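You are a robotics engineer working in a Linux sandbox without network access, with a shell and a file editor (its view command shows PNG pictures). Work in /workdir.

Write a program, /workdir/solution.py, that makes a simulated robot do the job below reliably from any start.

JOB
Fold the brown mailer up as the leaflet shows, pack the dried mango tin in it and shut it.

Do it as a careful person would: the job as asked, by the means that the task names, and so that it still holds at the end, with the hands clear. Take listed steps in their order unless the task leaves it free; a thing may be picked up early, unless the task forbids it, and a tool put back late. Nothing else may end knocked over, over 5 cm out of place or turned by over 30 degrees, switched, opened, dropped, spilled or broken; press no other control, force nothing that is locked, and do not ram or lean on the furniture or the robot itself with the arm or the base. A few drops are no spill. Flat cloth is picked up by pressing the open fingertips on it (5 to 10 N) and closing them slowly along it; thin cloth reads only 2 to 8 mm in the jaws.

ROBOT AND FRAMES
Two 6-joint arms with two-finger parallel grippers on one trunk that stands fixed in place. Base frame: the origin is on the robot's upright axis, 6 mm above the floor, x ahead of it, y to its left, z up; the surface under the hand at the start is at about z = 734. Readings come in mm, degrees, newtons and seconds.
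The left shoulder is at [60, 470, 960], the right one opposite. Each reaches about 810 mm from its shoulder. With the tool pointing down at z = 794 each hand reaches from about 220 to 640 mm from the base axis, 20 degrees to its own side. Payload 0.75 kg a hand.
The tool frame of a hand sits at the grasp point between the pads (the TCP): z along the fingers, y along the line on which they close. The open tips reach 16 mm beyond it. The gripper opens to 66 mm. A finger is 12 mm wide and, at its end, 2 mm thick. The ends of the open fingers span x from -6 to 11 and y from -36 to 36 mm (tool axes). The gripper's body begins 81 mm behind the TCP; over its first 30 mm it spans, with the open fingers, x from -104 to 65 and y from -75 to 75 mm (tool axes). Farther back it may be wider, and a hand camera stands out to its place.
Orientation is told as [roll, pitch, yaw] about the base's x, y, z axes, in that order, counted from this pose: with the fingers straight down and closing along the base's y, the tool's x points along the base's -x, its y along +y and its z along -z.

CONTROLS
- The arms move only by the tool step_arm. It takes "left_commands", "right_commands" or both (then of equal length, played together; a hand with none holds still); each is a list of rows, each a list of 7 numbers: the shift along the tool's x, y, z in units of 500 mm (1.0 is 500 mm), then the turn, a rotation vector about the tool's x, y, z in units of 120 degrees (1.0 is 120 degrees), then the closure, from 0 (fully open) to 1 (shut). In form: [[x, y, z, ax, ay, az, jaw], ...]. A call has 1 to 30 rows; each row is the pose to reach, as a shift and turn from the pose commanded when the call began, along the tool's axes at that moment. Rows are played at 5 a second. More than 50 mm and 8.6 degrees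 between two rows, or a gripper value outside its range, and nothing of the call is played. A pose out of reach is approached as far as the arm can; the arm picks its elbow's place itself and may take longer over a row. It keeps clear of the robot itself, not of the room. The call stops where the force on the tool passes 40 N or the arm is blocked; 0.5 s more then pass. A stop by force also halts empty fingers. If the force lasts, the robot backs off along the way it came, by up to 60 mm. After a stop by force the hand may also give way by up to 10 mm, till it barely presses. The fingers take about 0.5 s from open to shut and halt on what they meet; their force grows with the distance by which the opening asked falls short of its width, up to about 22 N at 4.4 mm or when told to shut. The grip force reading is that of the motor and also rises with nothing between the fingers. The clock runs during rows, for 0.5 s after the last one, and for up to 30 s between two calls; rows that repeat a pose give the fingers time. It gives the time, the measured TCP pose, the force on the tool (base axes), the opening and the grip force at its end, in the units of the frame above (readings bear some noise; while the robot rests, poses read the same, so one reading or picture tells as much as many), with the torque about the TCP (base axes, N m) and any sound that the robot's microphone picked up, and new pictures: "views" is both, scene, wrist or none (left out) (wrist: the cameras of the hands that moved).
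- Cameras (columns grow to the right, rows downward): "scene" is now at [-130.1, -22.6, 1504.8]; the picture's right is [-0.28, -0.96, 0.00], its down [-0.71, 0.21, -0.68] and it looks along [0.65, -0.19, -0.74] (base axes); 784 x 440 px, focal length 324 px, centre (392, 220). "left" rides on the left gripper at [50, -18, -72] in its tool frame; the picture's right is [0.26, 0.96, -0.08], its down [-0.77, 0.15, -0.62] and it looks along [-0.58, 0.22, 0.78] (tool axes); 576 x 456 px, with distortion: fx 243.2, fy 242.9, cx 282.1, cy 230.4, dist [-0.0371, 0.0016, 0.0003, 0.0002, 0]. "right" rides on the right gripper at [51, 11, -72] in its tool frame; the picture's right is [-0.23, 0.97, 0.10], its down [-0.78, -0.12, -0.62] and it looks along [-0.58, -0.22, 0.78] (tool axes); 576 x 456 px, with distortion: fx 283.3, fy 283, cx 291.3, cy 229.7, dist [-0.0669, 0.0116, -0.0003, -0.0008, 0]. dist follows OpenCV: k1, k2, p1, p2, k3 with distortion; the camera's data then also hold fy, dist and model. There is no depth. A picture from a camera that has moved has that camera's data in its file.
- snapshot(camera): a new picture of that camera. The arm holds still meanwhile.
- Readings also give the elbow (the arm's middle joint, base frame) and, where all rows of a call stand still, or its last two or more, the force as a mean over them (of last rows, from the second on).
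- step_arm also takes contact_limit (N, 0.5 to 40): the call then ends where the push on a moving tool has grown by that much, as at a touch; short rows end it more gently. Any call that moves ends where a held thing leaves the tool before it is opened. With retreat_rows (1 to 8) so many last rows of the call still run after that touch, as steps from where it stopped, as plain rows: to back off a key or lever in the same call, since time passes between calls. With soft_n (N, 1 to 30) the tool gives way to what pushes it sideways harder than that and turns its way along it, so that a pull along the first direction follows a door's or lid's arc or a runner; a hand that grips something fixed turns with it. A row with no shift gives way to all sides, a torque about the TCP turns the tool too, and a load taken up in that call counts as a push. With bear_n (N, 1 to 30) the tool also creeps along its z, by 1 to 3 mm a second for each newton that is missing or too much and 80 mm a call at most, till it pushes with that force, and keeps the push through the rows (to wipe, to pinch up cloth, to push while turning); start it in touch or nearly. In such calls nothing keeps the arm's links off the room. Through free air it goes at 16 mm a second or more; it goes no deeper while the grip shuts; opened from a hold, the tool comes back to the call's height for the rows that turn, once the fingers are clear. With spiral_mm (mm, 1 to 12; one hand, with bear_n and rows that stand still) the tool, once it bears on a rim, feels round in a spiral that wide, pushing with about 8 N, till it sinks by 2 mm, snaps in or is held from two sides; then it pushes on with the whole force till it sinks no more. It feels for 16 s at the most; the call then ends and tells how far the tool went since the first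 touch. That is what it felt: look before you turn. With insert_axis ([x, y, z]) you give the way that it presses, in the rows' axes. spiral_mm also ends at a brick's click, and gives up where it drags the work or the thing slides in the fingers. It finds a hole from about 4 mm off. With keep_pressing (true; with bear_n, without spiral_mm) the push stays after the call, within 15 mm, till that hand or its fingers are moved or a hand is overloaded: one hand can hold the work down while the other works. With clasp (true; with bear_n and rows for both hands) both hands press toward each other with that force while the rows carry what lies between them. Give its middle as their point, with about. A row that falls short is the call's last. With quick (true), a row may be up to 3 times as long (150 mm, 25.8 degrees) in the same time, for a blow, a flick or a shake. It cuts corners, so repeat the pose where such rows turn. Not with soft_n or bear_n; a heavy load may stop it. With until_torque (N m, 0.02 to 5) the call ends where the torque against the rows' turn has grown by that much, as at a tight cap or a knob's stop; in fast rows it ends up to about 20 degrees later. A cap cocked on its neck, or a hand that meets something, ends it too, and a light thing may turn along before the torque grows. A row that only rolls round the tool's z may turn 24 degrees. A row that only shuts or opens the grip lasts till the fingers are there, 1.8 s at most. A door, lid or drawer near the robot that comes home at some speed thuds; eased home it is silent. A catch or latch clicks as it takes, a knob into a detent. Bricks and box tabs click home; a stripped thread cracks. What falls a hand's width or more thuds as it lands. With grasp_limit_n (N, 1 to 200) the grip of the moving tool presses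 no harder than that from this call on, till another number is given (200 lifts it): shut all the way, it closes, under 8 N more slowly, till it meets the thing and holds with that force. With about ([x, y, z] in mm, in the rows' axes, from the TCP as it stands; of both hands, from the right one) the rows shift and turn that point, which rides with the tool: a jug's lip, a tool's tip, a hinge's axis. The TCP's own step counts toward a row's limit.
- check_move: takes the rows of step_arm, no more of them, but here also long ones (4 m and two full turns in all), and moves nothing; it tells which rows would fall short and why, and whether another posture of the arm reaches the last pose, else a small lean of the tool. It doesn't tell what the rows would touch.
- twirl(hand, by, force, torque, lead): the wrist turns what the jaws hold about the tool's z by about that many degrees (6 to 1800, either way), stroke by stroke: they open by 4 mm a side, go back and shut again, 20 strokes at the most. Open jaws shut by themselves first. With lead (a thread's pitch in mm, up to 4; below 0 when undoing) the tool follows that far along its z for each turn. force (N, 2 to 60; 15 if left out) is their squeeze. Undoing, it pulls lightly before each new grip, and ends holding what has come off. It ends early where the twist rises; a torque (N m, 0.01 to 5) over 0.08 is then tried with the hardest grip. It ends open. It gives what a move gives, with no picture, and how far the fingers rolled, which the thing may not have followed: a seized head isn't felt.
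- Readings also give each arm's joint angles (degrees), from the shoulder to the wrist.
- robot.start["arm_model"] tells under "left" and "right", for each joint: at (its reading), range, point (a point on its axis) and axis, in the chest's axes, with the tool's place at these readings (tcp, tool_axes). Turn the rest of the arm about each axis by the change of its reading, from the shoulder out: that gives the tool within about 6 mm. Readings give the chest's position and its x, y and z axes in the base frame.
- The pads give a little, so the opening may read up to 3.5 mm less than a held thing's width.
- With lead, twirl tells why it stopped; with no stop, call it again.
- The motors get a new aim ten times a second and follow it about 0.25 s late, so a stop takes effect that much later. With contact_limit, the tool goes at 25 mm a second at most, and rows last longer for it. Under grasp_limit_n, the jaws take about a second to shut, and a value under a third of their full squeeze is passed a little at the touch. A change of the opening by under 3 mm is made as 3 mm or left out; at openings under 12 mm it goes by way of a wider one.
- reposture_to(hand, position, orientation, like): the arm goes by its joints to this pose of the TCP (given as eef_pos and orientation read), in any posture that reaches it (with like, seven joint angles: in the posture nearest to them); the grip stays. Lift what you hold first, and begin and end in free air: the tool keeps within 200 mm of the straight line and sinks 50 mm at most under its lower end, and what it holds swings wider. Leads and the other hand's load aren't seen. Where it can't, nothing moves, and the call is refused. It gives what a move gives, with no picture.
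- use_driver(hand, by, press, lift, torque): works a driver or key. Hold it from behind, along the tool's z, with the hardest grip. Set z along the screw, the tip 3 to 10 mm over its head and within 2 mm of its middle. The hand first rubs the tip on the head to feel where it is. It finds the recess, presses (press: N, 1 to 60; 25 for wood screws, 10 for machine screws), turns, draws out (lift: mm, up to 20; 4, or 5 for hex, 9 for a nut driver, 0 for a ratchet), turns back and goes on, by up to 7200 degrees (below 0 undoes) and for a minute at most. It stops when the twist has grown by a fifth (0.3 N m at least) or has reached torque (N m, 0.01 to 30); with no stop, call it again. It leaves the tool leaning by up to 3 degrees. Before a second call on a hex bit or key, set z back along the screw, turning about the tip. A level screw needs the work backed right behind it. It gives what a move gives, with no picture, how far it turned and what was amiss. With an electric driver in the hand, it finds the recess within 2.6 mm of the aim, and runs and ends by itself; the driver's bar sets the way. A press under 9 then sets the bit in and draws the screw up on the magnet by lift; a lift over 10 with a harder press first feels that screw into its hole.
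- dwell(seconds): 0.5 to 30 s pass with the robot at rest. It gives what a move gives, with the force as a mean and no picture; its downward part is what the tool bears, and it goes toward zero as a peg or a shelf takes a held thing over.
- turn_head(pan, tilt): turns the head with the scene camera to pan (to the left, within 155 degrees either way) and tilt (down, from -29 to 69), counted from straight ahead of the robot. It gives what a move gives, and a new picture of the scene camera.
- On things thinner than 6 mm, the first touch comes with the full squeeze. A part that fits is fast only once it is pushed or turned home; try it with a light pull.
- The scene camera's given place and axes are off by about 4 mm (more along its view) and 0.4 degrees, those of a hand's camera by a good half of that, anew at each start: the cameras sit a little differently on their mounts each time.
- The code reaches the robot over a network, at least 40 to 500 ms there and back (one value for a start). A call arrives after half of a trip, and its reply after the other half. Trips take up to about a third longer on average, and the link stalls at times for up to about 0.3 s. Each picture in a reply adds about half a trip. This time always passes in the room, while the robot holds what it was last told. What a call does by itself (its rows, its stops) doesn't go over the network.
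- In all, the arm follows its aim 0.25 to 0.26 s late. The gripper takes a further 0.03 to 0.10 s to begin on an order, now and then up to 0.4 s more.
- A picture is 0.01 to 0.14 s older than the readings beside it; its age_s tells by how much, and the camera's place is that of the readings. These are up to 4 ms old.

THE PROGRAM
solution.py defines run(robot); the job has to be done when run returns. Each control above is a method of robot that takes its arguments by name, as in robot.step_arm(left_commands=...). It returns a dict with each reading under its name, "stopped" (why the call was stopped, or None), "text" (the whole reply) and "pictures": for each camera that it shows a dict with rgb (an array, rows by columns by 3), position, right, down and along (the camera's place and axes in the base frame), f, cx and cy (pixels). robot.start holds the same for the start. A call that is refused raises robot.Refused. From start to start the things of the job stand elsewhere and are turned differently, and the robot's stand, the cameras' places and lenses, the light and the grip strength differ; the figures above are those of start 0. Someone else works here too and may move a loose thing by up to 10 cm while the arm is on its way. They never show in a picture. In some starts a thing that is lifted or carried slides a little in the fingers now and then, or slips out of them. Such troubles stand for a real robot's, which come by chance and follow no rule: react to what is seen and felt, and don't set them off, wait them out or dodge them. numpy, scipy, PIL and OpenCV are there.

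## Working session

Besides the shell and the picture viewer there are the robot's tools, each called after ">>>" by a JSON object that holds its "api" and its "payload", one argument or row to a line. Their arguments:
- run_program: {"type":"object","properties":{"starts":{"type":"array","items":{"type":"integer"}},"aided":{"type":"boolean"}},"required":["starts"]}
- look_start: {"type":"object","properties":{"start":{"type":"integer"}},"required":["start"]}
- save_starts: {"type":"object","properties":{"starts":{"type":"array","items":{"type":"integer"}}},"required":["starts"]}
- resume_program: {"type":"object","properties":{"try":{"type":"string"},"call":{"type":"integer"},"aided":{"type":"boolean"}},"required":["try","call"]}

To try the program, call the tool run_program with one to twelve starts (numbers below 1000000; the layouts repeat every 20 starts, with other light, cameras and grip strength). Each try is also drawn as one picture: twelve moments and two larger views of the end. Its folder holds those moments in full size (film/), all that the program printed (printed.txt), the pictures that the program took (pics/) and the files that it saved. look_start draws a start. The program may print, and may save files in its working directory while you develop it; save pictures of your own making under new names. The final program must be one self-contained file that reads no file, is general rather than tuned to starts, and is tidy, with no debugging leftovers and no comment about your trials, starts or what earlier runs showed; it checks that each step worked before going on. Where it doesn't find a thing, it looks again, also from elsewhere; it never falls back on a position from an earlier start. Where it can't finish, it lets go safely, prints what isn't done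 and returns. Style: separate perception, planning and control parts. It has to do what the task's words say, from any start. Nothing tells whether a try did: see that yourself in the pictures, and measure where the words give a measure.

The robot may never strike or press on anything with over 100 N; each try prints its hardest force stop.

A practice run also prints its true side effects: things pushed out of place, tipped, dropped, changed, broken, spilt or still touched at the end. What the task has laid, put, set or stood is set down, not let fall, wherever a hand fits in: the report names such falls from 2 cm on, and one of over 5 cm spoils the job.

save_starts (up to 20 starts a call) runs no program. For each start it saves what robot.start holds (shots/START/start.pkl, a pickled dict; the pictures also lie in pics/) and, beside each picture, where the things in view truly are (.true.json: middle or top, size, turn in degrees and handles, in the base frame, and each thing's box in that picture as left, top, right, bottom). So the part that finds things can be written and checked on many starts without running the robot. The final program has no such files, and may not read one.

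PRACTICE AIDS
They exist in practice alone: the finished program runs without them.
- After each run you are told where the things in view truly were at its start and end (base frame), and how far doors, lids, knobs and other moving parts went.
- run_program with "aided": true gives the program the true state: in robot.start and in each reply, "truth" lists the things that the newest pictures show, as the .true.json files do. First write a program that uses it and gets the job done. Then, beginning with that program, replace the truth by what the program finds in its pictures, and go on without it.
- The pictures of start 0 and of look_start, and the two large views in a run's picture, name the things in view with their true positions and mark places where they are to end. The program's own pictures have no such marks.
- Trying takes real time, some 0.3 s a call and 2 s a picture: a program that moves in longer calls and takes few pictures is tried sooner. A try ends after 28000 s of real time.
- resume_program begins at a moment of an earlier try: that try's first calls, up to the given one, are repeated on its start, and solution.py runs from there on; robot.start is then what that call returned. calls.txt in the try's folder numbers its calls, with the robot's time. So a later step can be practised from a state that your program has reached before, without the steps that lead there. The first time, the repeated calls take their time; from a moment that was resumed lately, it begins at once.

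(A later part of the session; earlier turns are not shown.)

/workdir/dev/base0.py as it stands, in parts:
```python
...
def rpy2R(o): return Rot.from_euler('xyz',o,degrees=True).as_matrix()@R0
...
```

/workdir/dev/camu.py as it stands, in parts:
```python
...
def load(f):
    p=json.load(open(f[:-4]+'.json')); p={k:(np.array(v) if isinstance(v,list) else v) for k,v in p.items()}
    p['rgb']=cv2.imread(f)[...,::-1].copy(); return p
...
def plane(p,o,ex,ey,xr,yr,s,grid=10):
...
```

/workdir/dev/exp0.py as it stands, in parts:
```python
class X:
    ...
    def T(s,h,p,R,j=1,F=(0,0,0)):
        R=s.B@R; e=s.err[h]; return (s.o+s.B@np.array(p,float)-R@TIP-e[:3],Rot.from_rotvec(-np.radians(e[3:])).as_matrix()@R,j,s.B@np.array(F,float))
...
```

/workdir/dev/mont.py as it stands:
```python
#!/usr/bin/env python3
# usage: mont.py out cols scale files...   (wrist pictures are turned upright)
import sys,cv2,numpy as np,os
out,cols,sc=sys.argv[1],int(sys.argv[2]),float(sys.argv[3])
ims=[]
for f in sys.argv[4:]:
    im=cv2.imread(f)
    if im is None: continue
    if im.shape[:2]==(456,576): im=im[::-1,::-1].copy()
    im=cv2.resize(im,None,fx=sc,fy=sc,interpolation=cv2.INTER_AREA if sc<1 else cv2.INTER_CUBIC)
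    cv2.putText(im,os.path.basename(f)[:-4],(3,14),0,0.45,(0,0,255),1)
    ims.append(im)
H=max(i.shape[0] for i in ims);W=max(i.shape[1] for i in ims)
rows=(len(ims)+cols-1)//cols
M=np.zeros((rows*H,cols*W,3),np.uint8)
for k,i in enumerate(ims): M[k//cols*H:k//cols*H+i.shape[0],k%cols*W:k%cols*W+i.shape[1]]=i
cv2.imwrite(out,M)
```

View /workdir/start0/pics/000_scene.png

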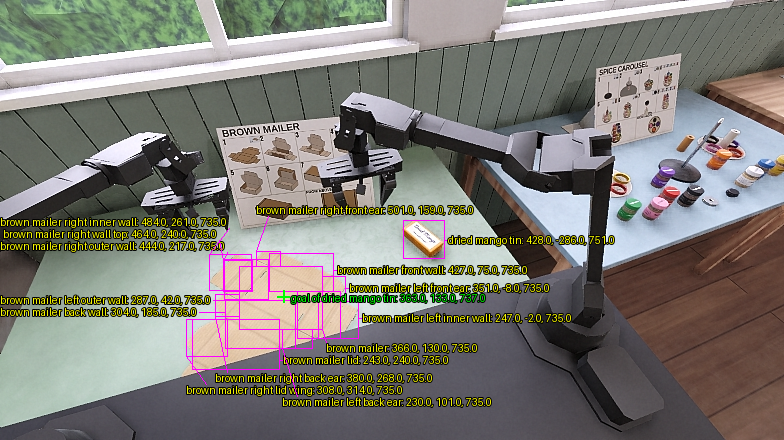

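```bash
cd /workdir; python3 dev/mont.py /tmp/m.png 4 0.5 $(for i in $(seq 0 19); do echo shots/$i/pics/000_scene.png; done); ls shots/0 shots/0/pics pics; sed -n '/^class X/,$p' solution.py | cut -c1-260 | tail -40; python3 -c "
import json
d=json.load(open('shots/5/pics/000_scene.true.json'))
for t in (d if isinstance(d,list) else d.get('things',d)): print(str(t)[:330])
"
```

```text
pics:

shots/0:
pics
start.pkl

shots/0/pics:
000_left.json
000_left.png
000_left.true.json
000_right.json
000_right.png
000_right.true.json
000_scene.json
000_scene.png
000_scene.true.json
class X:
    def __init__(s,robot): s.b=Ctl(robot); s.o,s.B=boxframe(robot.start); s.err={h:np.zeros(6) for h in SIDE}
    def T(s,h,p,R,j=1,F=(0,0,0)):
        R=s.B@R; e=s.err[h]; return (s.o+s.B@np.array(p,float)-R@TIP-e[:3],Rot.from_rotvec(-np.radians(e[3:])).as_matrix()@R,j,s.B@np.array(F,float))
    def tip(s,h):
        p,R=s.b.pose(h); e=s.err[h]; return (s.B.T@(p+e[:3]+Rot.from_rotvec(np.radians(e[3:])).as_matrix()@R@TIP-s.o)).round(1)
    def rp(s,t,h): print(t,s.b.last['time'],s.tip(h),s.b.last[h+'_wrist_force'],s.b.last[h+'_width'],box(s.b.last),angles(s.b.last),*[l for l in s.b.last['text'].split('\n') if 'sound' in l or 'heard' in l])
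    def look(s,h):
        s.err[h],i=fitflat(s.b.last['pictures'][h],s.o,s.B,s.b.pose(h)[0]); print(h,s.err[h].round(1),i['n'],i['m'])
    def P(s,h,p,R,pt,j=1,F=(0,0,0)):
        return s.T(h,np.array(p,float)-R@(np.array(pt,float)-TIP),R,j,F)
    def setjaw(s,h,j,**k):
        d=s.b.des[h]; s.b.des[h]=(d[0],d[1],j,d[3]); return s.b.go(**{h:s.b.des[h]},**k)
STATE2=pickle.loads(__import__("base64").b64decode(b'gASVxwIAAAAAAAB9lIwEbGVmdJR9lCiMA2Rlc5QojBZudW1weS5fY29yZS5tdWx0aWFycmF5lIwMX3JlY29uc3RydWN0lJOUjAVudW1weZSMB25kYXJyYXmUk5RLAIWUQwFilIeUUpQoSwFLA4WUaAeMBWR0eXBllJOUjAJmOJSJiIeUUpQoSwOMATyUTk5OSv////9K/////0s
def restore2(b):
    for h,v in STATE2.items(): b.des[h],b.cmd[h],b.q[h],b.dirn[h]=v['des'],v['cmd'],v['q'],v['dirn']
STATE=pickle.loads(__import__("base64").b64decode(b'gASVEwUAAAAAAAB9lCiMBXJpZ2h0lH2UKIwDZGVzlCiMFm51bXB5Ll9jb3JlLm11bHRpYXJyYXmUjAxfcmVjb25zdHJ1Y3SUk5SMBW51bXB5lIwHbmRhcnJheZSTlEsAhZRDAWKUh5RSlChLAUsDhZRoB4wFZHR5cGWUk5SMAmY4lImIh5RSlChLA4wBPJROTk5K/////0r/////
def restore(b):
    for h,v in STATE.items(): b.des[h],b.cmd[h],b.q[h],b.dirn[h]=v['des'],v['cmd'],v['q'],v['dirn']
def run(robot):
    x=X(robot); b=x.b; h='left'; g='right'; restore(b); restore2(b); x.err[h]=np.array([3.5,-2.4,-0.3,-2.,0.2,-0.4]); x.o[2]=746.5
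    def R(t): return frame([0,-sd(t),-cd(t)],[0,1,0])
    for d in (70,50,30,15,0,-10):
        p=np.array([0,168,115])+30*np.array([0,cd(d),sd(d)])
        b.go(left=x.P(h,p,R(90-d),[2,0,14],1),astep=4); x.rp(f'dir {d}',h); print(b.last['left_torque'])
    x.setjaw(h,0,hold=2); x.rp('  open',h)
    b.go(left=x.P(h,[0,290,80],R(70),[2,0,14],0),astep=4); x.rp(f'away',h)
    print(' '*2500)
{'name': 'brown mailer', 'centre': [377.0, 143.0, 748.0], 'size': [181.0, 113.0, 3.0], 'yaw': -20.0, 'tilt': 0, 'foot_top_z': [746.0, 749.0], 'box': [295, 235, 361, 299]}
{'name': 'dried mango tin', 'centre': [458.0, -100.0, 763.0], 'size': [120.0, 56.0, 34.0], 'yaw': -47.0, 'tilt': 0, 'foot_top_z': [746.0, 780.0], 'box': [395, 216, 436, 254]}
{'name': 'brown mailer inside', 'top': [378.0, 147.0, 749.0], 'size': [137.0, 86.0], 'yaw': -20.0}
{'name': 'brown mailer lid', 'centre': [432.0, 298.0, 748.0], 'moves': 'turns', 'axis': [0.94, -0.34, 0.0], 'pivot': [414.0, 246.0, 748.0], 'now': -0.0, 'shut_open': [90.0, 0.0], 'box': [242, 226, 306, 279]}
{'name': 'brown mailer tuck flap', 'centre': [458.0, 371.0, 748.0], 'handles': [[463.0, 385.0, 748.0]], 'moves': 'turns', 'axis': [0.94, -0.34, 0.0], 'pivot': [451.0, 349.0, 748.0], 'now': -0.0, 'shut_open': [90.0, 0.0], 'box': [232, 225, 272, 268]}
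{'name': 'brown mailer left lid wing', 'centre': [340.0, 332.0, 748.0], 'handles': [[328.0, 349.0, 748.0]], 'moves': 'turns', 'axis': [0.34, 0.94, 0.0], 'pivot': [357.0, 323.0, 748.0], 'now': 0.0, 'shut_open': [90.0, 0.0], 'box': [240, 270, 278, 289]}
{'name': 'brown mailer back wall', 'centre': [405.0, 221.0, 748.0], 'moves': 'turns', 'axis': [0.94, -0.34, 0.0], 'pivot': [396.0, 196.0, 748.0], 'now': -0.0, 'shut_open': [90.0, 0.0], 'box': [277, 232, 323, 287]}
{'name': 'brown mailer right lid wing', 'centre': [526.0, 266.0, 748.0], 'handles': [[546.0, 272.0, 748.0]], 'moves': 'turns', 'axis': [-0.34, -0.94, 0.0], 'pivot': [506.0, 269.0, 748.0], 'now': 0.0, 'shut_open': [90.0, 0.0], 'box': [275, 217, 306, 234]}
{'name': 'brown mailer left back ear', 'centre': [299.0, 257.0, 748.0], 'handles': [[279.0, 260.0, 748.0]], 'moves': 'turns', 'axis': [0.34, 0.94, 0.0], 'pivot': [323.0, 251.0, 748.0], 'now': 0.0, 'shut_open': [90.0, 0.0], 'box': [273, 282, 294, 304]}
{'name': 'brown mailer right back ear', 'centre': [510.0, 182.0, 748.0], 'handles': [[527.0, 172.0, 748.0]], 'moves': 'turns', 'axis': [-0.34, -0.94, 0.0], 'pivot': [487.0, 192.0, 748.0], 'now': 0.0, 'shut_open': [90.0, 0.0], 'box': [308, 221, 329, 236]}
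{'name': 'brown mailer left outer wall', 'centre': [266.0, 182.0, 748.0], 'moves': 'turns', 'axis': [0.34, 0.94, 0.0], 'pivot': [291.0, 173.0, 748.0], 'now': -0.0, 'shut_open': [90.0, 0.0], 'box': [284, 288, 335, 319]}
{'name': 'brown mailer right outer wall', 'centre': [488.0, 103.0, 748.0], 'moves': 'turns', 'axis': [-0.34, -0.94, 0.0], 'pivot': [462.0, 112.0, 748.0], 'now': -0.0, 'shut_open': [90.0, 0.0], 'box': [324, 222, 367, 244]}
{'name': 'brown mailer left wall top', 'centre': [238.0, 192.0, 748.0], 'moves': 'turns', 'axis': [0.34, 0.94, 0.0], 'pivot': [241.0, 191.0, 748.0], 'now': -0.0, 'shut_open': [90.0, 0.0], 'box': [284, 307, 326, 320]}
{'name': 'brown mailer front wall', 'centre': [349.0, 65.0, 748.0], 'moves': 'turns', 'axis': [-0.94, 0.34, 0.0], 'pivot': [358.0, 90.0, 748.0], 'now': 0.0, 'shut_open': [90.0, 0.0], 'box': [336, 245, 378, 304]}
{'name': 'brown mailer right wall top', 'centre': [516.0, 93.0, 748.0], 'moves': 'turns', 'axis': [-0.34, -0.94, 0.0], 'pivot': [512.0, 94.0, 748.0], 'now': 0.0, 'shut_open': [90.0, 0.0], 'box': [333, 221, 366, 230]}
{'name': 'brown mailer left inner wall', 'centre': [211.0, 202.0, 748.0], 'handles': [[193.0, 208.0, 748.0]], 'moves': 'turns', 'axis': [0.34, 0.94, 0.0], 'pivot': [235.0, 193.0, 748.0], 'now': -0.0, 'shut_open': [90.0, 0.0], 'box': [278, 309, 322, 323]}
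```

View /tmp/m.png

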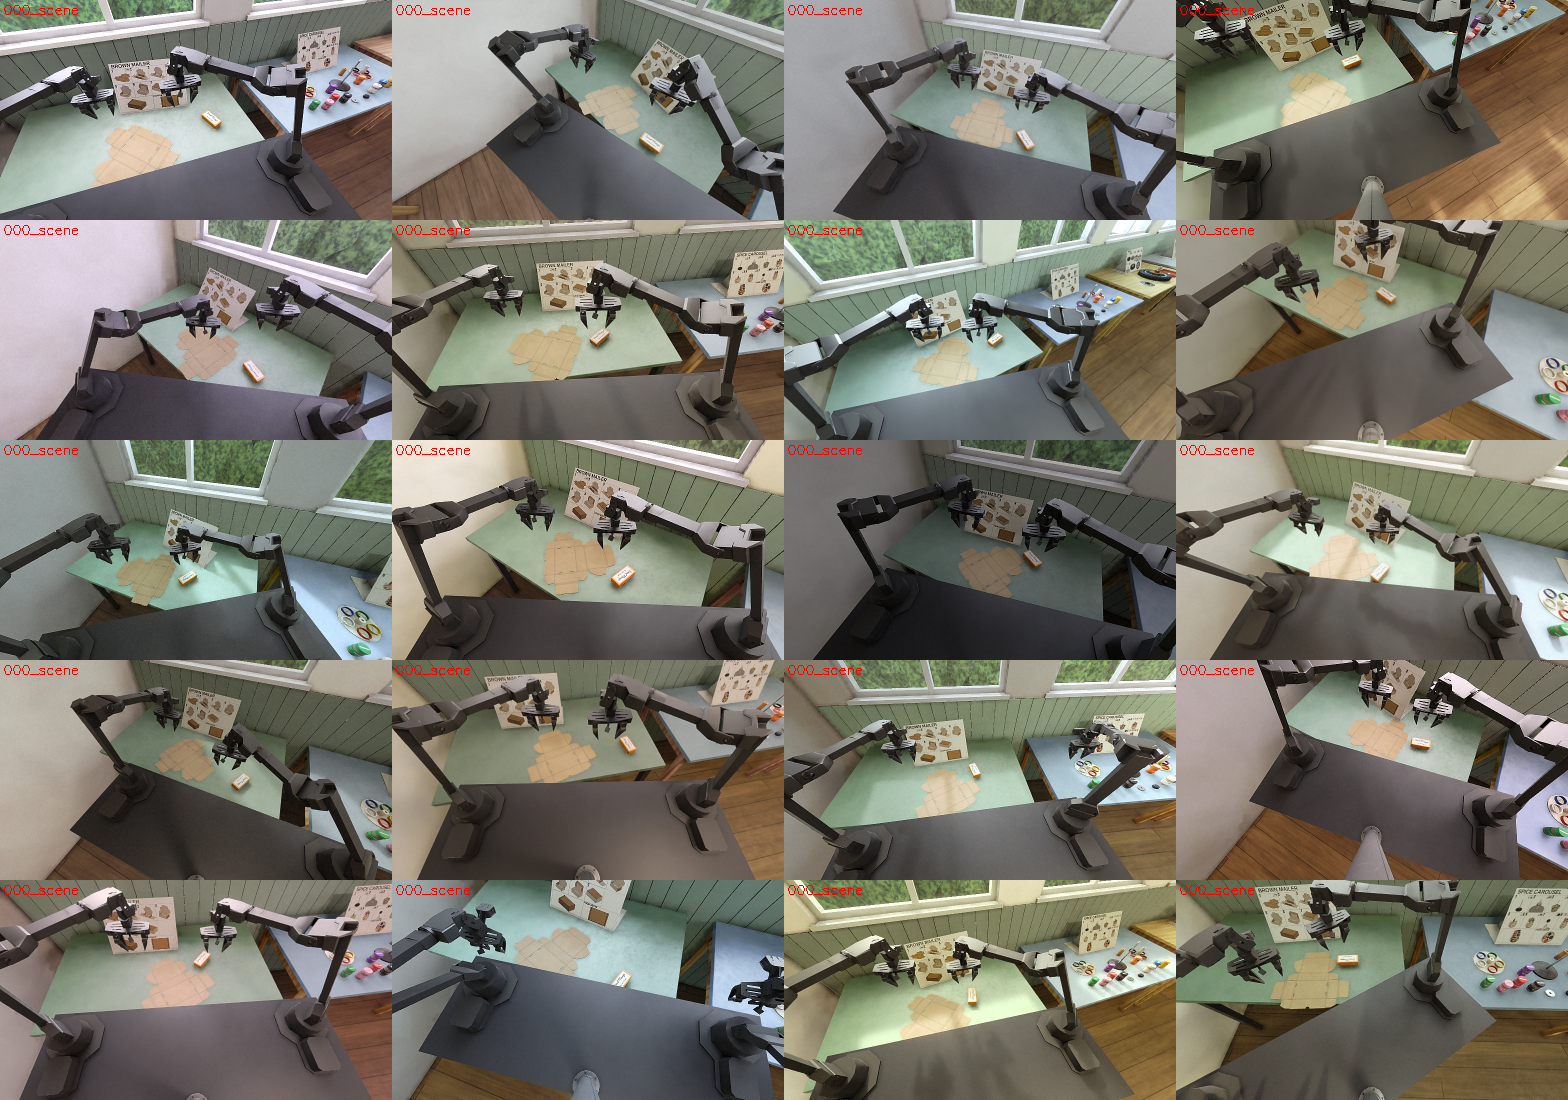

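```bash
cd /workdir; for d in runs/*; do echo $d $(ls $d/pics 2>/dev/null | grep -c png); done; ls runs/017_start5 runs/017_start5/film; python3 -c "
import pickle
s=pickle.load(open('shots/5/start.pkl','rb'))
print(s.keys()); print({k:(v if k!='rgb' else v.shape) for k,v in s['pictures']['left'].items()})
print([(j['range']) for j in s['arm_model']['left']['joints']] if 'joints' in s['arm_model']['left'] else s['arm_model']['left'].keys())
"; python3 dev/mont.py /tmp/m.png 4 0.7 shots/{0,1,2,10}/pics/000_left.png shots/{0,1,2,10}/pics/000_right.png
```

```text
runs/002_start1 3
runs/003_start0 16
runs/004_start2 25
runs/005_start2 8
runs/006_start5 6
runs/007_start19 35
runs/007_start22 35
runs/007_start4 35
runs/008_start5 8
runs/009_start5 5
runs/010_start5 7
runs/011_start5 7
runs/012_start5 7
runs/013_start5 7
runs/014_start0 3
runs/015_start5 15
runs/016_start5 10
runs/017_start5 13
runs/018_start5 19
runs/019_start5 8
runs/020_start5 7
runs/021_start5 4
runs/022_start5 0
runs/023_start5 0
runs/024_start5 0
runs/017_start5:
calls.txt
film
film.png
log.pkl
pics
printed.txt
solution.py

runs/017_start5/film:
00_0s.png
01_6s.png
02_11s.png
03_17s.png
04_23s.png
05_29s.png
06_37s.png
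07_43s.png
08_48s.png
09_51s.png
10_57s.png
11_57s.png
dict_keys(['stopped', 'text', 'time', 'left_eef_pos', 'left_orientation', 'left_wrist_force', 'left_torque', 'left_width', 'left_grasp_force', 'left_joint angles', 'left_elbow', 'right_eef_pos', 'right_orientation', 'right_wrist_force', 'right_torque', 'right_width', 'right_grasp_force', 'right_joint angles', 'right_elbow', 'chest position', 'chest axes', 'head pan, tilt', 'pictures', 'arm_model'])
{'position': array([ 389. ,  302.4, 1067.7]), 'right': array([-2.515e-01,  9.679e-01,  5.000e-04]), 'down': array([0.7679, 0.1993, 0.6088]), 'along': array([ 0.5891,  0.1535, -0.7934]), 'f': 294.3, 'cx': 285.9, 'cy': 217.7, 'fy': 294.1, 'dist': array([-0.0566,  0.0076,  0.0018, -0.0001,  0.    ]), 'model': 'radial', 'age_s': 0.032, 'rgb': (456, 576, 3)}
dict_keys(['at', 'range', 'point', 'axis', 'slides', 'tcp', 'tool_axes'])
```

View /tmp/m.png

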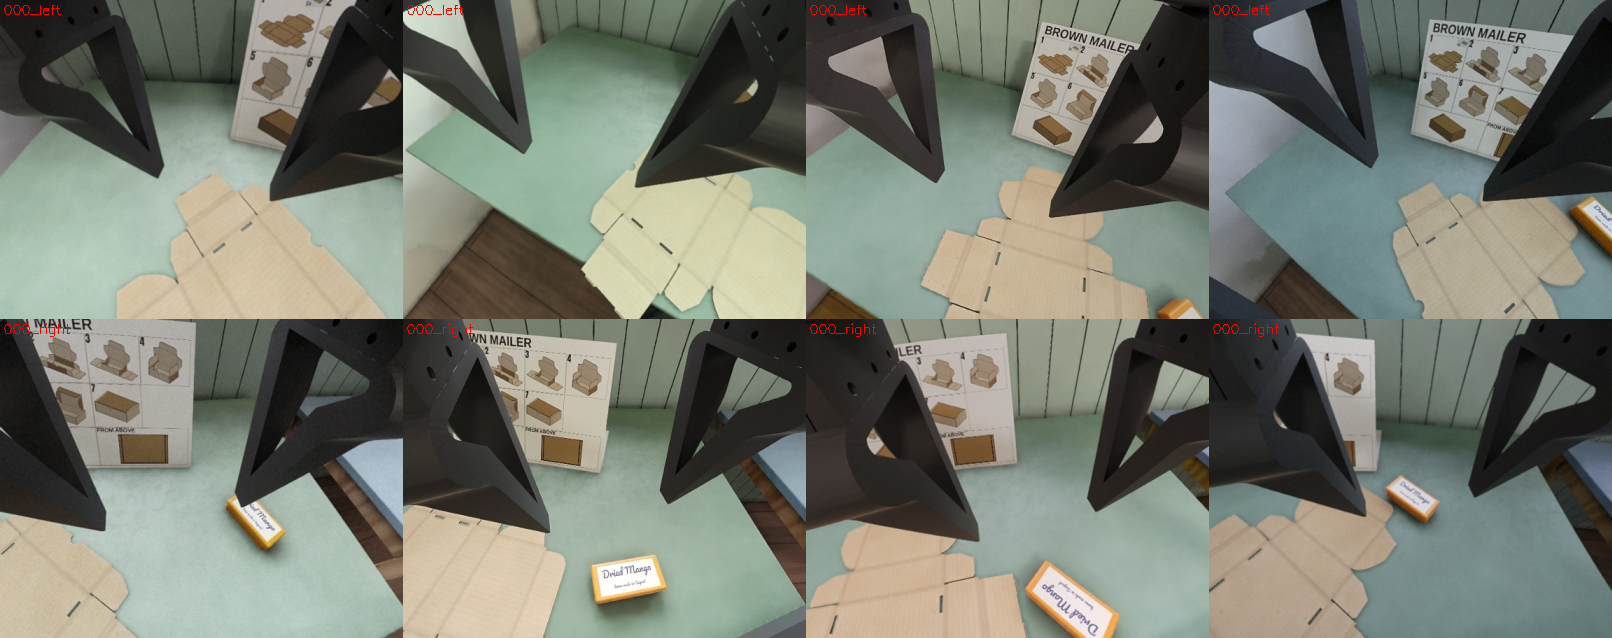

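```bash
cd /workdir; ls runs/004_start2/pics | grep png | tr '\n' ' '; ls runs/005_start2/pics | grep png | tr '\n' ' '; python3 dev/mont.py /tmp/m.png 3 0.9 runs/005_start2/pics/00[1-9]*.png runs/017_start5/film/06_37s.png
```

```text
000_left.png 000_right.png 000_scene.png 001_left.png 001_right.png 002_left.png 002_right.png 004_left.png 004_right.png 005_left.png 005_right.png 005_scene.png 006_left.png 006_right.png 006_scene.png 008_left.png 020_left.png 021_left.png 021_scene.png 024_left.png 024_scene.png 027_left.png 027_scene.png 030_left.png 030_scene.png 000_left.png 000_right.png 000_scene.png 019_left.png 023_left.png 027_left.png 030_left.png 030_scene.png [ WARN:0@0.006] global loadsave.cpp:275 findDecoder imread_('runs/005_start2/pics/00[1-9]*.png'): can't open/read file: check file path/integrity
```

View /tmp/m.png

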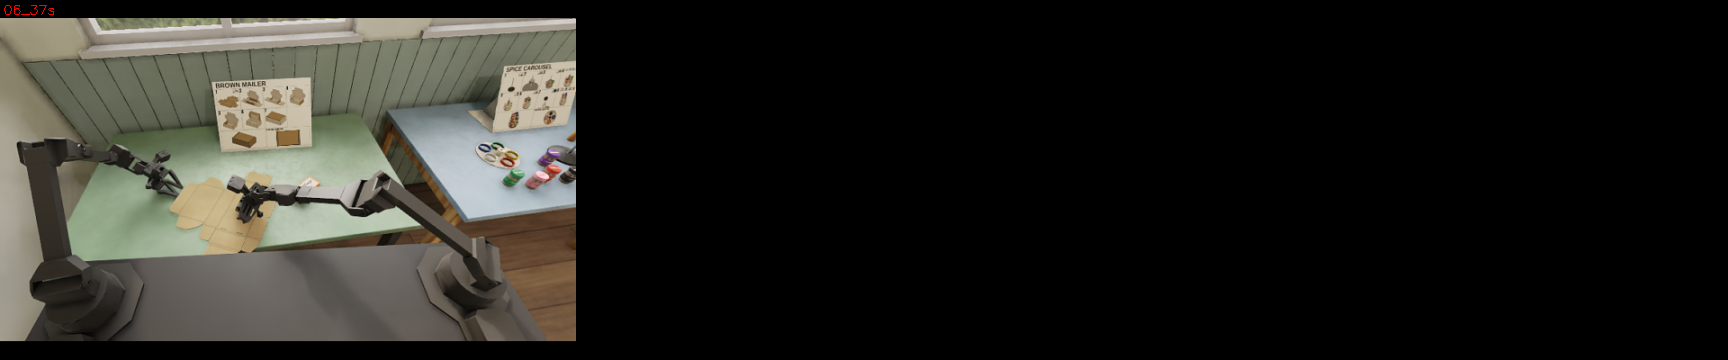

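```bash
cd /workdir; python3 dev/mont.py /tmp/m.png 4 0.7 runs/004_start2/pics/00[1245]_{left,right}.png
```

```text
(no output)
```

View /tmp/m.png

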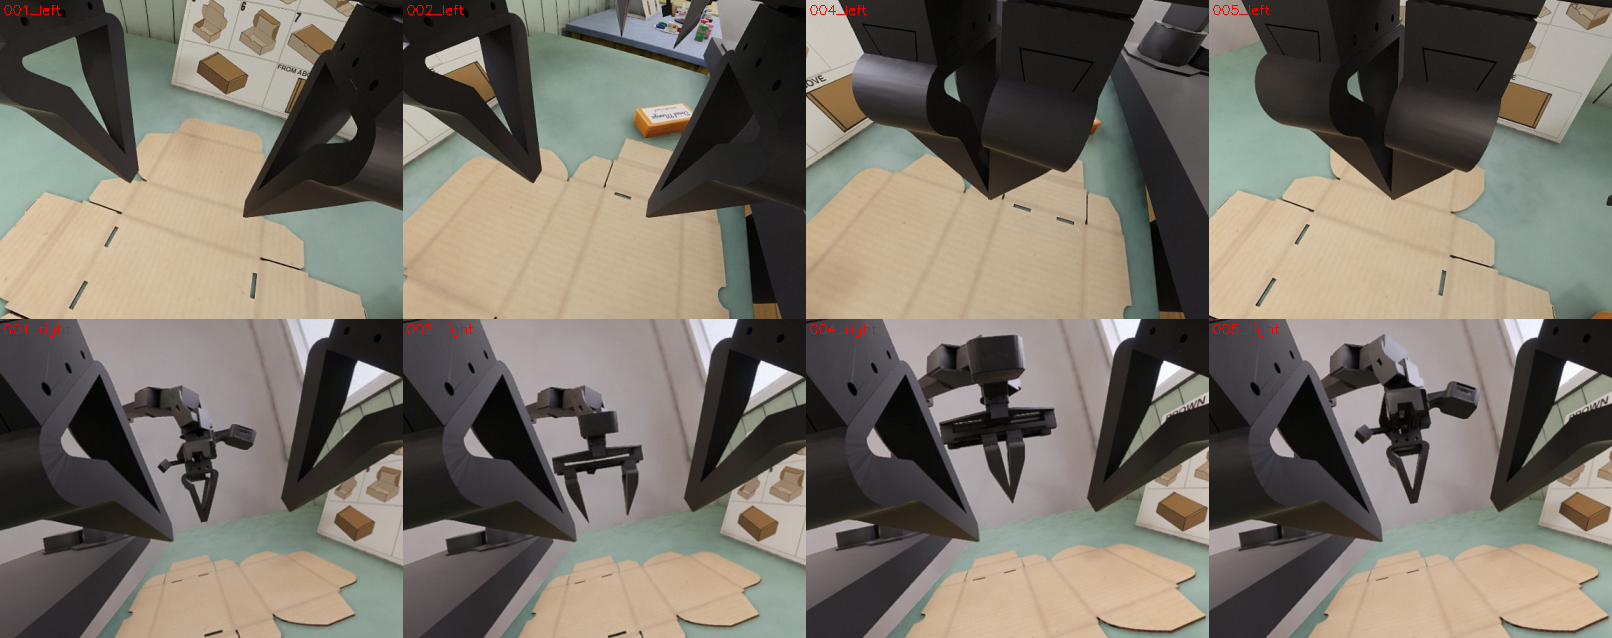

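```bash
cd /workdir/dev; cat > /tmp/a.py <<'E'
exec(open('base0.py').read()); exec(open('camu.py').read())
s=pickle.load(open('../shots/2/start.pkl','rb')); c=s['pictures']['left']; R=rpy2R(s['left_orientation']); p=np.array(s['left_eef_pos'])
C=lambda c:np.stack([c['right'],c['down'],c['along']],1)
Rm=R.T@C(c); pm=R.T@(c['position']-p); print(pm)
out=[]
for k,ax in(('002',1),('004',1),('005',0)):
    l=load(f'../runs/004_start2/pics/{k}_left.png'); r=load(f'../runs/004_start2/pics/{k}_right.png')
    R=C(l)@Rm.T; p=l['position']-R@pm
    r['rgb']=(255*(r['rgb']/255)**.55).astype('u1')
    out.append(plane(r,p,R[:,ax],R[:,2],(-120,100),(-240,30),2.4,20))
cv2.imwrite('/tmp/m.png',np.hstack(out))
for i in range(20):
    s=pickle.load(open(f'../shots/{i}/start.pkl','rb'))
    print(i,*[(rpy2R(s[h+'_orientation']).T@(s['pictures'][h]['position']-s[h+'_eef_pos'])).round() for h in('left','right')],s['pictures']['scene']['position'].round(),round(s['pictures']['scene']['f']),s['head pan, tilt'],np.round(s['left_eef_pos']),np.round(s['right_eef_pos']))
E
python3 /tmp/a.py
```

```text
[ 51.46 -16.58 -72.99]
0 [ 50. -18. -72.] [ 52.  12. -72.] [-130.  -23. 1505.] 324 [-16.4, 47.4] [419. 216. 976.] [ 336. -106. 1040.]
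1 [ 56. -18. -74.] [ 56.  20. -74.] [-148.   44. 1495.] 283 [37.0, 54.4] [336. 449. 998.] [ 288.    7. 1048.]
2 [ 51. -17. -73.] [ 49.  20. -72.] [-132.   20. 1501.] 269 [14.6, 50.1] [ 356.  218. 1064.] [ 339.  -94. 1000.]
3 [ 51. -18. -72.] [ 55.  14. -71.] [-152.  -21. 1481.] 285 [-20.4, 66.6] [ 409.  288. 1066.] [ 338.  -99. 1019.]
4 [ 52. -17. -70.] [ 51.  15. -71.] [-127.   11. 1506.] 298 [7.6, 46.6] [349.  42. 972.] [ 343. -238. 1066.]
5 [ 45. -11. -70.] [ 52.  18. -72.] [-127.   -4. 1504.] 330 [-2.8, 48.0] [433. 313. 997.] [ 284.  -54. 1058.]
6 [ 53. -18. -72.] [ 46.  15. -70.] [-126.  -17. 1509.] 264 [-12.1, 44.7] [ 330.  126. 1050.] [ 272.  -96. 1055.]
7 [ 43. -16. -69.] [ 52.  20. -71.] [-146.  -24. 1486.] 317 [-21.8, 61.7] [346.  66. 980.] [ 411. -261. 1026.]
8 [ 54. -11. -71.] [ 55.  16. -75.] [-125.  -16. 1510.] 272 [-11.2, 43.6] [ 344.  238. 1062.] [346. -62. 981.]
9 [ 54. -13. -69.] [ 52.   9. -73.] [-129.    4. 1502.] 362 [3.1, 49.1] [443. 246. 975.] [348. -57. 980.]
10 [ 51. -10. -70.] [ 52.  20. -72.] [-131.   20. 1502.] 304 [14.7, 49.3] [ 362.  209. 1051.] [ 335. -109. 1025.]
11 [ 50. -12. -69.] [ 49.   9. -74.] [-132.    8. 1498.] 285 [6.2, 52.2] [330. 352. 996.] [352.  11. 951.]
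12 [ 50. -15. -71.] [ 50.  15. -69.] [-140.   28. 1495.] 271 [23.0, 54.9] [415. 432. 978.] [284.  46. 970.]
13 [ 52. -18. -74.] [ 55.  11. -75.] [-140.   -2. 1489.] 298 [-1.5, 59.7] [378. 177. 997.] [ 274.  -89. 1058.]
14 [ 47.  -8. -72.] [ 51.  18. -72.] [-129.  -11. 1502.] 266 [-7.8, 49.1] [ 430.  306. 1008.] [ 370. -654.  964.]
15 [ 48. -15. -73.] [ 46.  17. -70.] [-153.   18. 1479.] 266 [18.2, 68.8] [380. 170. 970.] [340. -90. 980.]
16 [ 47. -13. -71.] [ 47.  14. -71.] [-138.   -5. 1490.] 310 [-3.9, 58.8] [ 361.  209. 1032.] [ 394. -134.  969.]
17 [ 48. -10. -72.] [ 56.  12. -74.] [-150.   15. 1482.] 340 [13.5, 65.7] [187. 470. 913.] [ 187. -470.  914.]
18 [ 51. -20. -72.] [ 50.  11. -74.] [-132.  -18. 1500.] 279 [-13.4, 51.0] [ 354.  221. 1035.] [ 347.  -56. 1002.]
19 [ 54. -13. -69.] [ 53.  12. -69.] [-150.  -35. 1488.] 317 [-31.3, 60.4] [ 334.  114. 1000.] [ 317. -154. 1042.]
```

View /tmp/m.png

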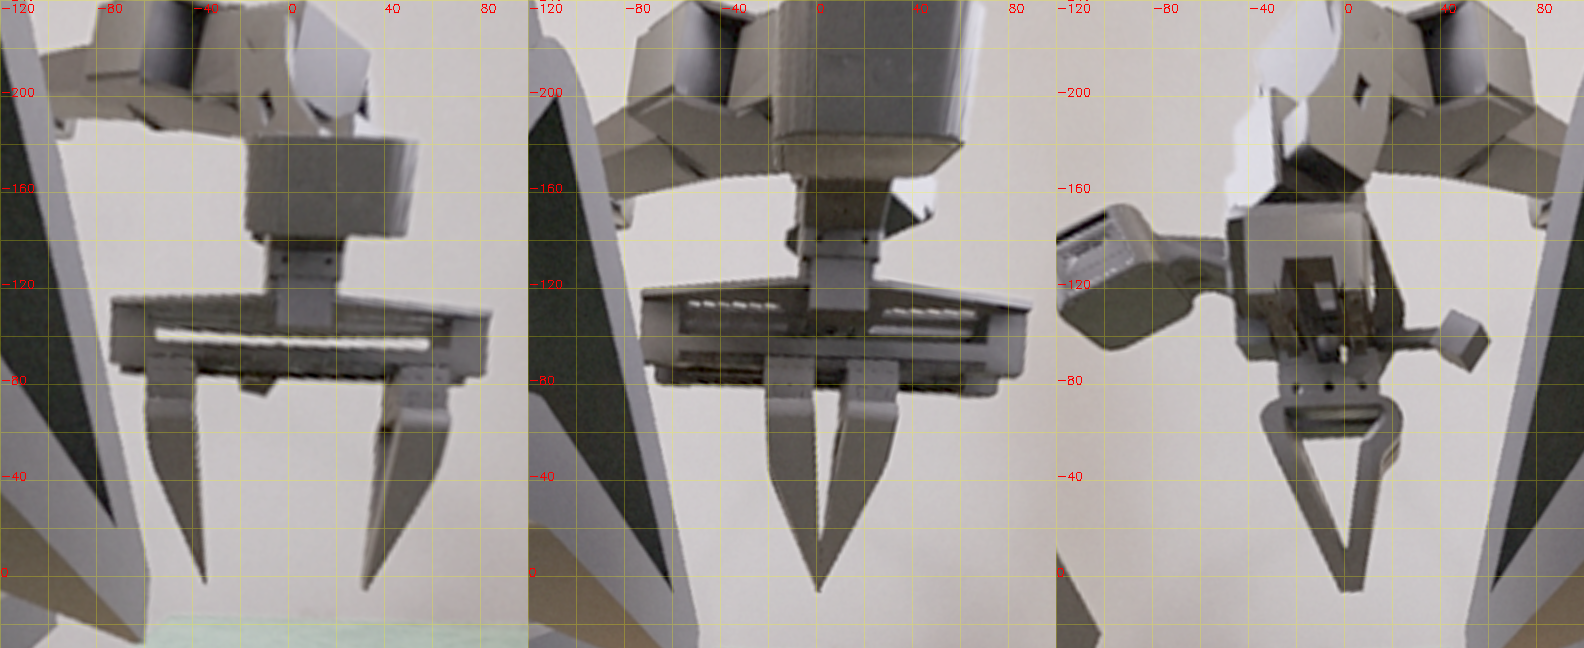

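```bash
cd /workdir/dev; cat > /tmp/a.py <<'E'
exec(open('base0.py').read()); exec(open('camu.py').read())
out=[]
for i in range(20):
    p=load(f'../shots/{i}/pics/000_scene.png'); t=json.load(open(f'../shots/{i}/pics/000_scene.true.json'))
    t=t if isinstance(t,list) else t['things']
    z=t[0]['foot_top_z'][0]
    im=plane(p,[0,0,z],[0,-1,0],[-1,0,0],(-650,650),(-950,0),0.3,0)
    im=(255*(im/im.max())**.7).astype('u1')
    f=lambda x,y:(int((650-y)*.3),int((950-x)*.3))
    for x in (200,400,600,800): cv2.line(im,f(x,-650),f(x,650),(0,255,255),1)
    for y in (-400,-200,0,200,400): cv2.line(im,f(0,y),f(950,y),(0,255,255),1)
    cv2.circle(im,f(380,0),66,(0,0,255),1)
    cv2.putText(im,str(i),(3,20),0,.7,(0,0,255),2); out.append(im)
cv2.imwrite('/tmp/m.png',np.vstack([np.hstack(out[k:k+4]) for k in range(0,20,4)]))
E
python3 /tmp/a.py; sed -n 1,60p t11.py | cut -c1-220
```

```text
exec(open('base0.py').read()); exec(open('kin0.py').read())
np.set_printoptions(linewidth=200)
from scipy.optimize import minimize
F=[f for f in pickle.load(open('fits.pkl','rb')) if f['i']['n']>.75*f['i']['m'] and f['i']['n']>100]
print(len(F))
def grav(c):
    M=[(0.97,c['S']+c['U']@[3,0,206],2),(.44,c['E']+c['F'][:,2]*105,3),(.46,c['E']+c['F'][:,2]*251,4),(.12,c['W']+c['R'][:,2]*47,5),(.6,c['W']+c['R']@[-10,0,120],6)]
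    return np.array([sum(m*9.81e-3*-np.cross(c['ax'][j],p-c['pt'][j])[2] for m,p,k in M if k>j) for j in range(6)])
rows=[]
for f in F:
    h=f['h']; q=q6(f['r'],h); c=chain(h,q); J=c['J']; g=grav(c); s=f['s']; P=c['P']
    qc=ik(h,*f['cmd'][h]); a=qc*[1,1,1,1,-1,1]-[0,0,0,180*np.sign(qc[3]),0,180*np.sign(qc[5])]; qc=min((qc,a),key=lambda v:abs(v-q).sum())
    lag=qc-q; d=np.tanh((lag-[0,-.38,.15,.15,-.2,0])/[.08,.4,.2,.1,.1,.1])
    def rot(ax,pt): return np.r_[np.cross(ax,P-pt)*np.pi/180,ax]
    def tr(ax): return np.r_[ax,0,0,0]
    T={}
    for j in range(6):
        T[f'off{j}',s,h,j]=J[:,j]; T['gain',s,h,j]=J[:,j]*np.radians(q[j]-[45,40,70,0,70,0][j]); T[f'dir{j}',s,h,j]=J[:,j]*d[j]
        T['ecc',s,h,j,0]=J[:,j]*sd(q[j]); T['ecc',s,h,j,1]=J[:,j]*cd(q[j])
        T[f'Gflex{j}',j]=J[:,j]*g[j]; T[f'Gback{j}',j]=J[:,j]*np.tanh(g[j]/.05)
        T[f'flex{j}',s,h,j]=J[:,j]*g[j]; T[f'back{j}',s,h,j]=J[:,j]*np.tanh(g[j]/.05)
        T[f'white{j}',id(f),j]=J[:,j]
    for k in range(3):
        e=np.eye(3)[k]
        T['baset',s,h,k]=tr(e); T['baser',s,h,k]=rot(e,c['S']); T['camt',s,h,k]=tr(c['R'][:,k]); T['camr',s,h,k]=rot(c['R'][:,k],P+c['R']@[50,0,-72]); T['boxt',s,k]=tr(e)
        for n,pt in(('A','S'),('U','E'),('F','W'),('G','W')):
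            T['lt'+n,s,h,k]=tr(c[n][:,k]); T['lr'+n,s,h,k]=rot(c[n][:,k],c[pt])
        H=c['G']@ry(q[4]); T['ltH',s,h,k]=tr(H[:,k]); T['lrH',s,h,k]=rot(H[:,k],c['W'])
        for m in range(3): T['lin',s,h,k,m]=tr(e)*(P-f['o'])[m]/100
        T['wt',id(f),k]=tr(e); T['wr',id(f),k]=rot(e,P)
    T['boxr',s]=rot(np.eye(3)[2],f['o']); T['len',s,h,0]=tr(c['U'][:,2]); T['len',s,h,1]=tr(c['F'][:,2])
    rows.append(T)
keys=sorted({k for T in rows for k in T},key=str); groups=sorted({k[0] for k in keys})
X=np.vstack([np.stack([T.get(k,np.zeros(6)) for k in keys],1) for T in rows]); y=np.concatenate([f['x'] for f in F])
from scipy.linalg import block_diag
N=block_diag(*[np.linalg.inv(f['i']['A']) for f in F]); gi=np.array([groups.index(k[0]) for k in keys])

Ks={g:X[:,gi==i]@X[:,gi==i].T for i,g in enumerate(groups) if g in 'Gflex4 baser baset boxr boxt camr camt len off0 off1 off2 off3 off4 off5 wr wt white0 white3 white4 Gback4 Gback3'.split()}
same=np.array([[a['s']==b['s'] and a['h']==b['h'] for a in F] for b in F]); Q=np.array([q6(f['r'],f['h']) for f in F]); C=[chain(f['h'],q) for f,q in zip(F,Q)]
Pp=np.array([c['P'] for c in C]); JJ=np.vstack([c['J'] for c in C]); RR=np.array([c['R'].ravel() for c in C]); Wp=np.array([c['W'] for c in C])
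def rbf(Z,l): return same*np.exp(-.5*((Z[:,None]-Z)**2).sum(2)/l**2)
def fit(E):
    D={**Ks,**E}; M=np.array(list(D.values()))
    def nll(ls):
        v=np.exp(2*ls); K=np.tensordot(v,M,1)+N; Ki=np.linalg.inv(K); a=Ki@y
        return .5*y@a+.5*np.linalg.slogdet(K)[1],v*np.tensordot(M,Ki-np.outer(a,a),2)
    r=minimize(nll,np.log(np.full(len(D),.7)),jac=True,method='L-BFGS-B',bounds=[(-4,3)]*len(D))
    print(round(r.fun,1),{g:round(float(np.exp(v)),2) for g,v in zip(D,r.x) if v>-3})
Tt=np.diag([1,1,1,0,0,0.]); Tr=np.eye(6)-Tt
fit({})
fit({f'P{n}{l}':np.kron(rbf(Pp,l),T) for l in(50,100,200) for n,T in(('t',Tt),('r',Tr))})
fit({f'W{n}{l}':np.kron(rbf(Wp,l),T) for l in(50,100,200) for n,T in(('t',Tt),('r',Tr))})
fit({f'Q{n}{l}':np.kron(rbf(Q[:,:5],l),T) for l in(15,30,60) for n,T in(('t',Tt),('r',Tr))})
fit({f'J{j}_{l}':np.kron(rbf(Q[:,[j]],l),np.ones((6,6)))*np.outer(JJ[:,j],JJ[:,j]) for l in(7,20) for j in range(6)})
```

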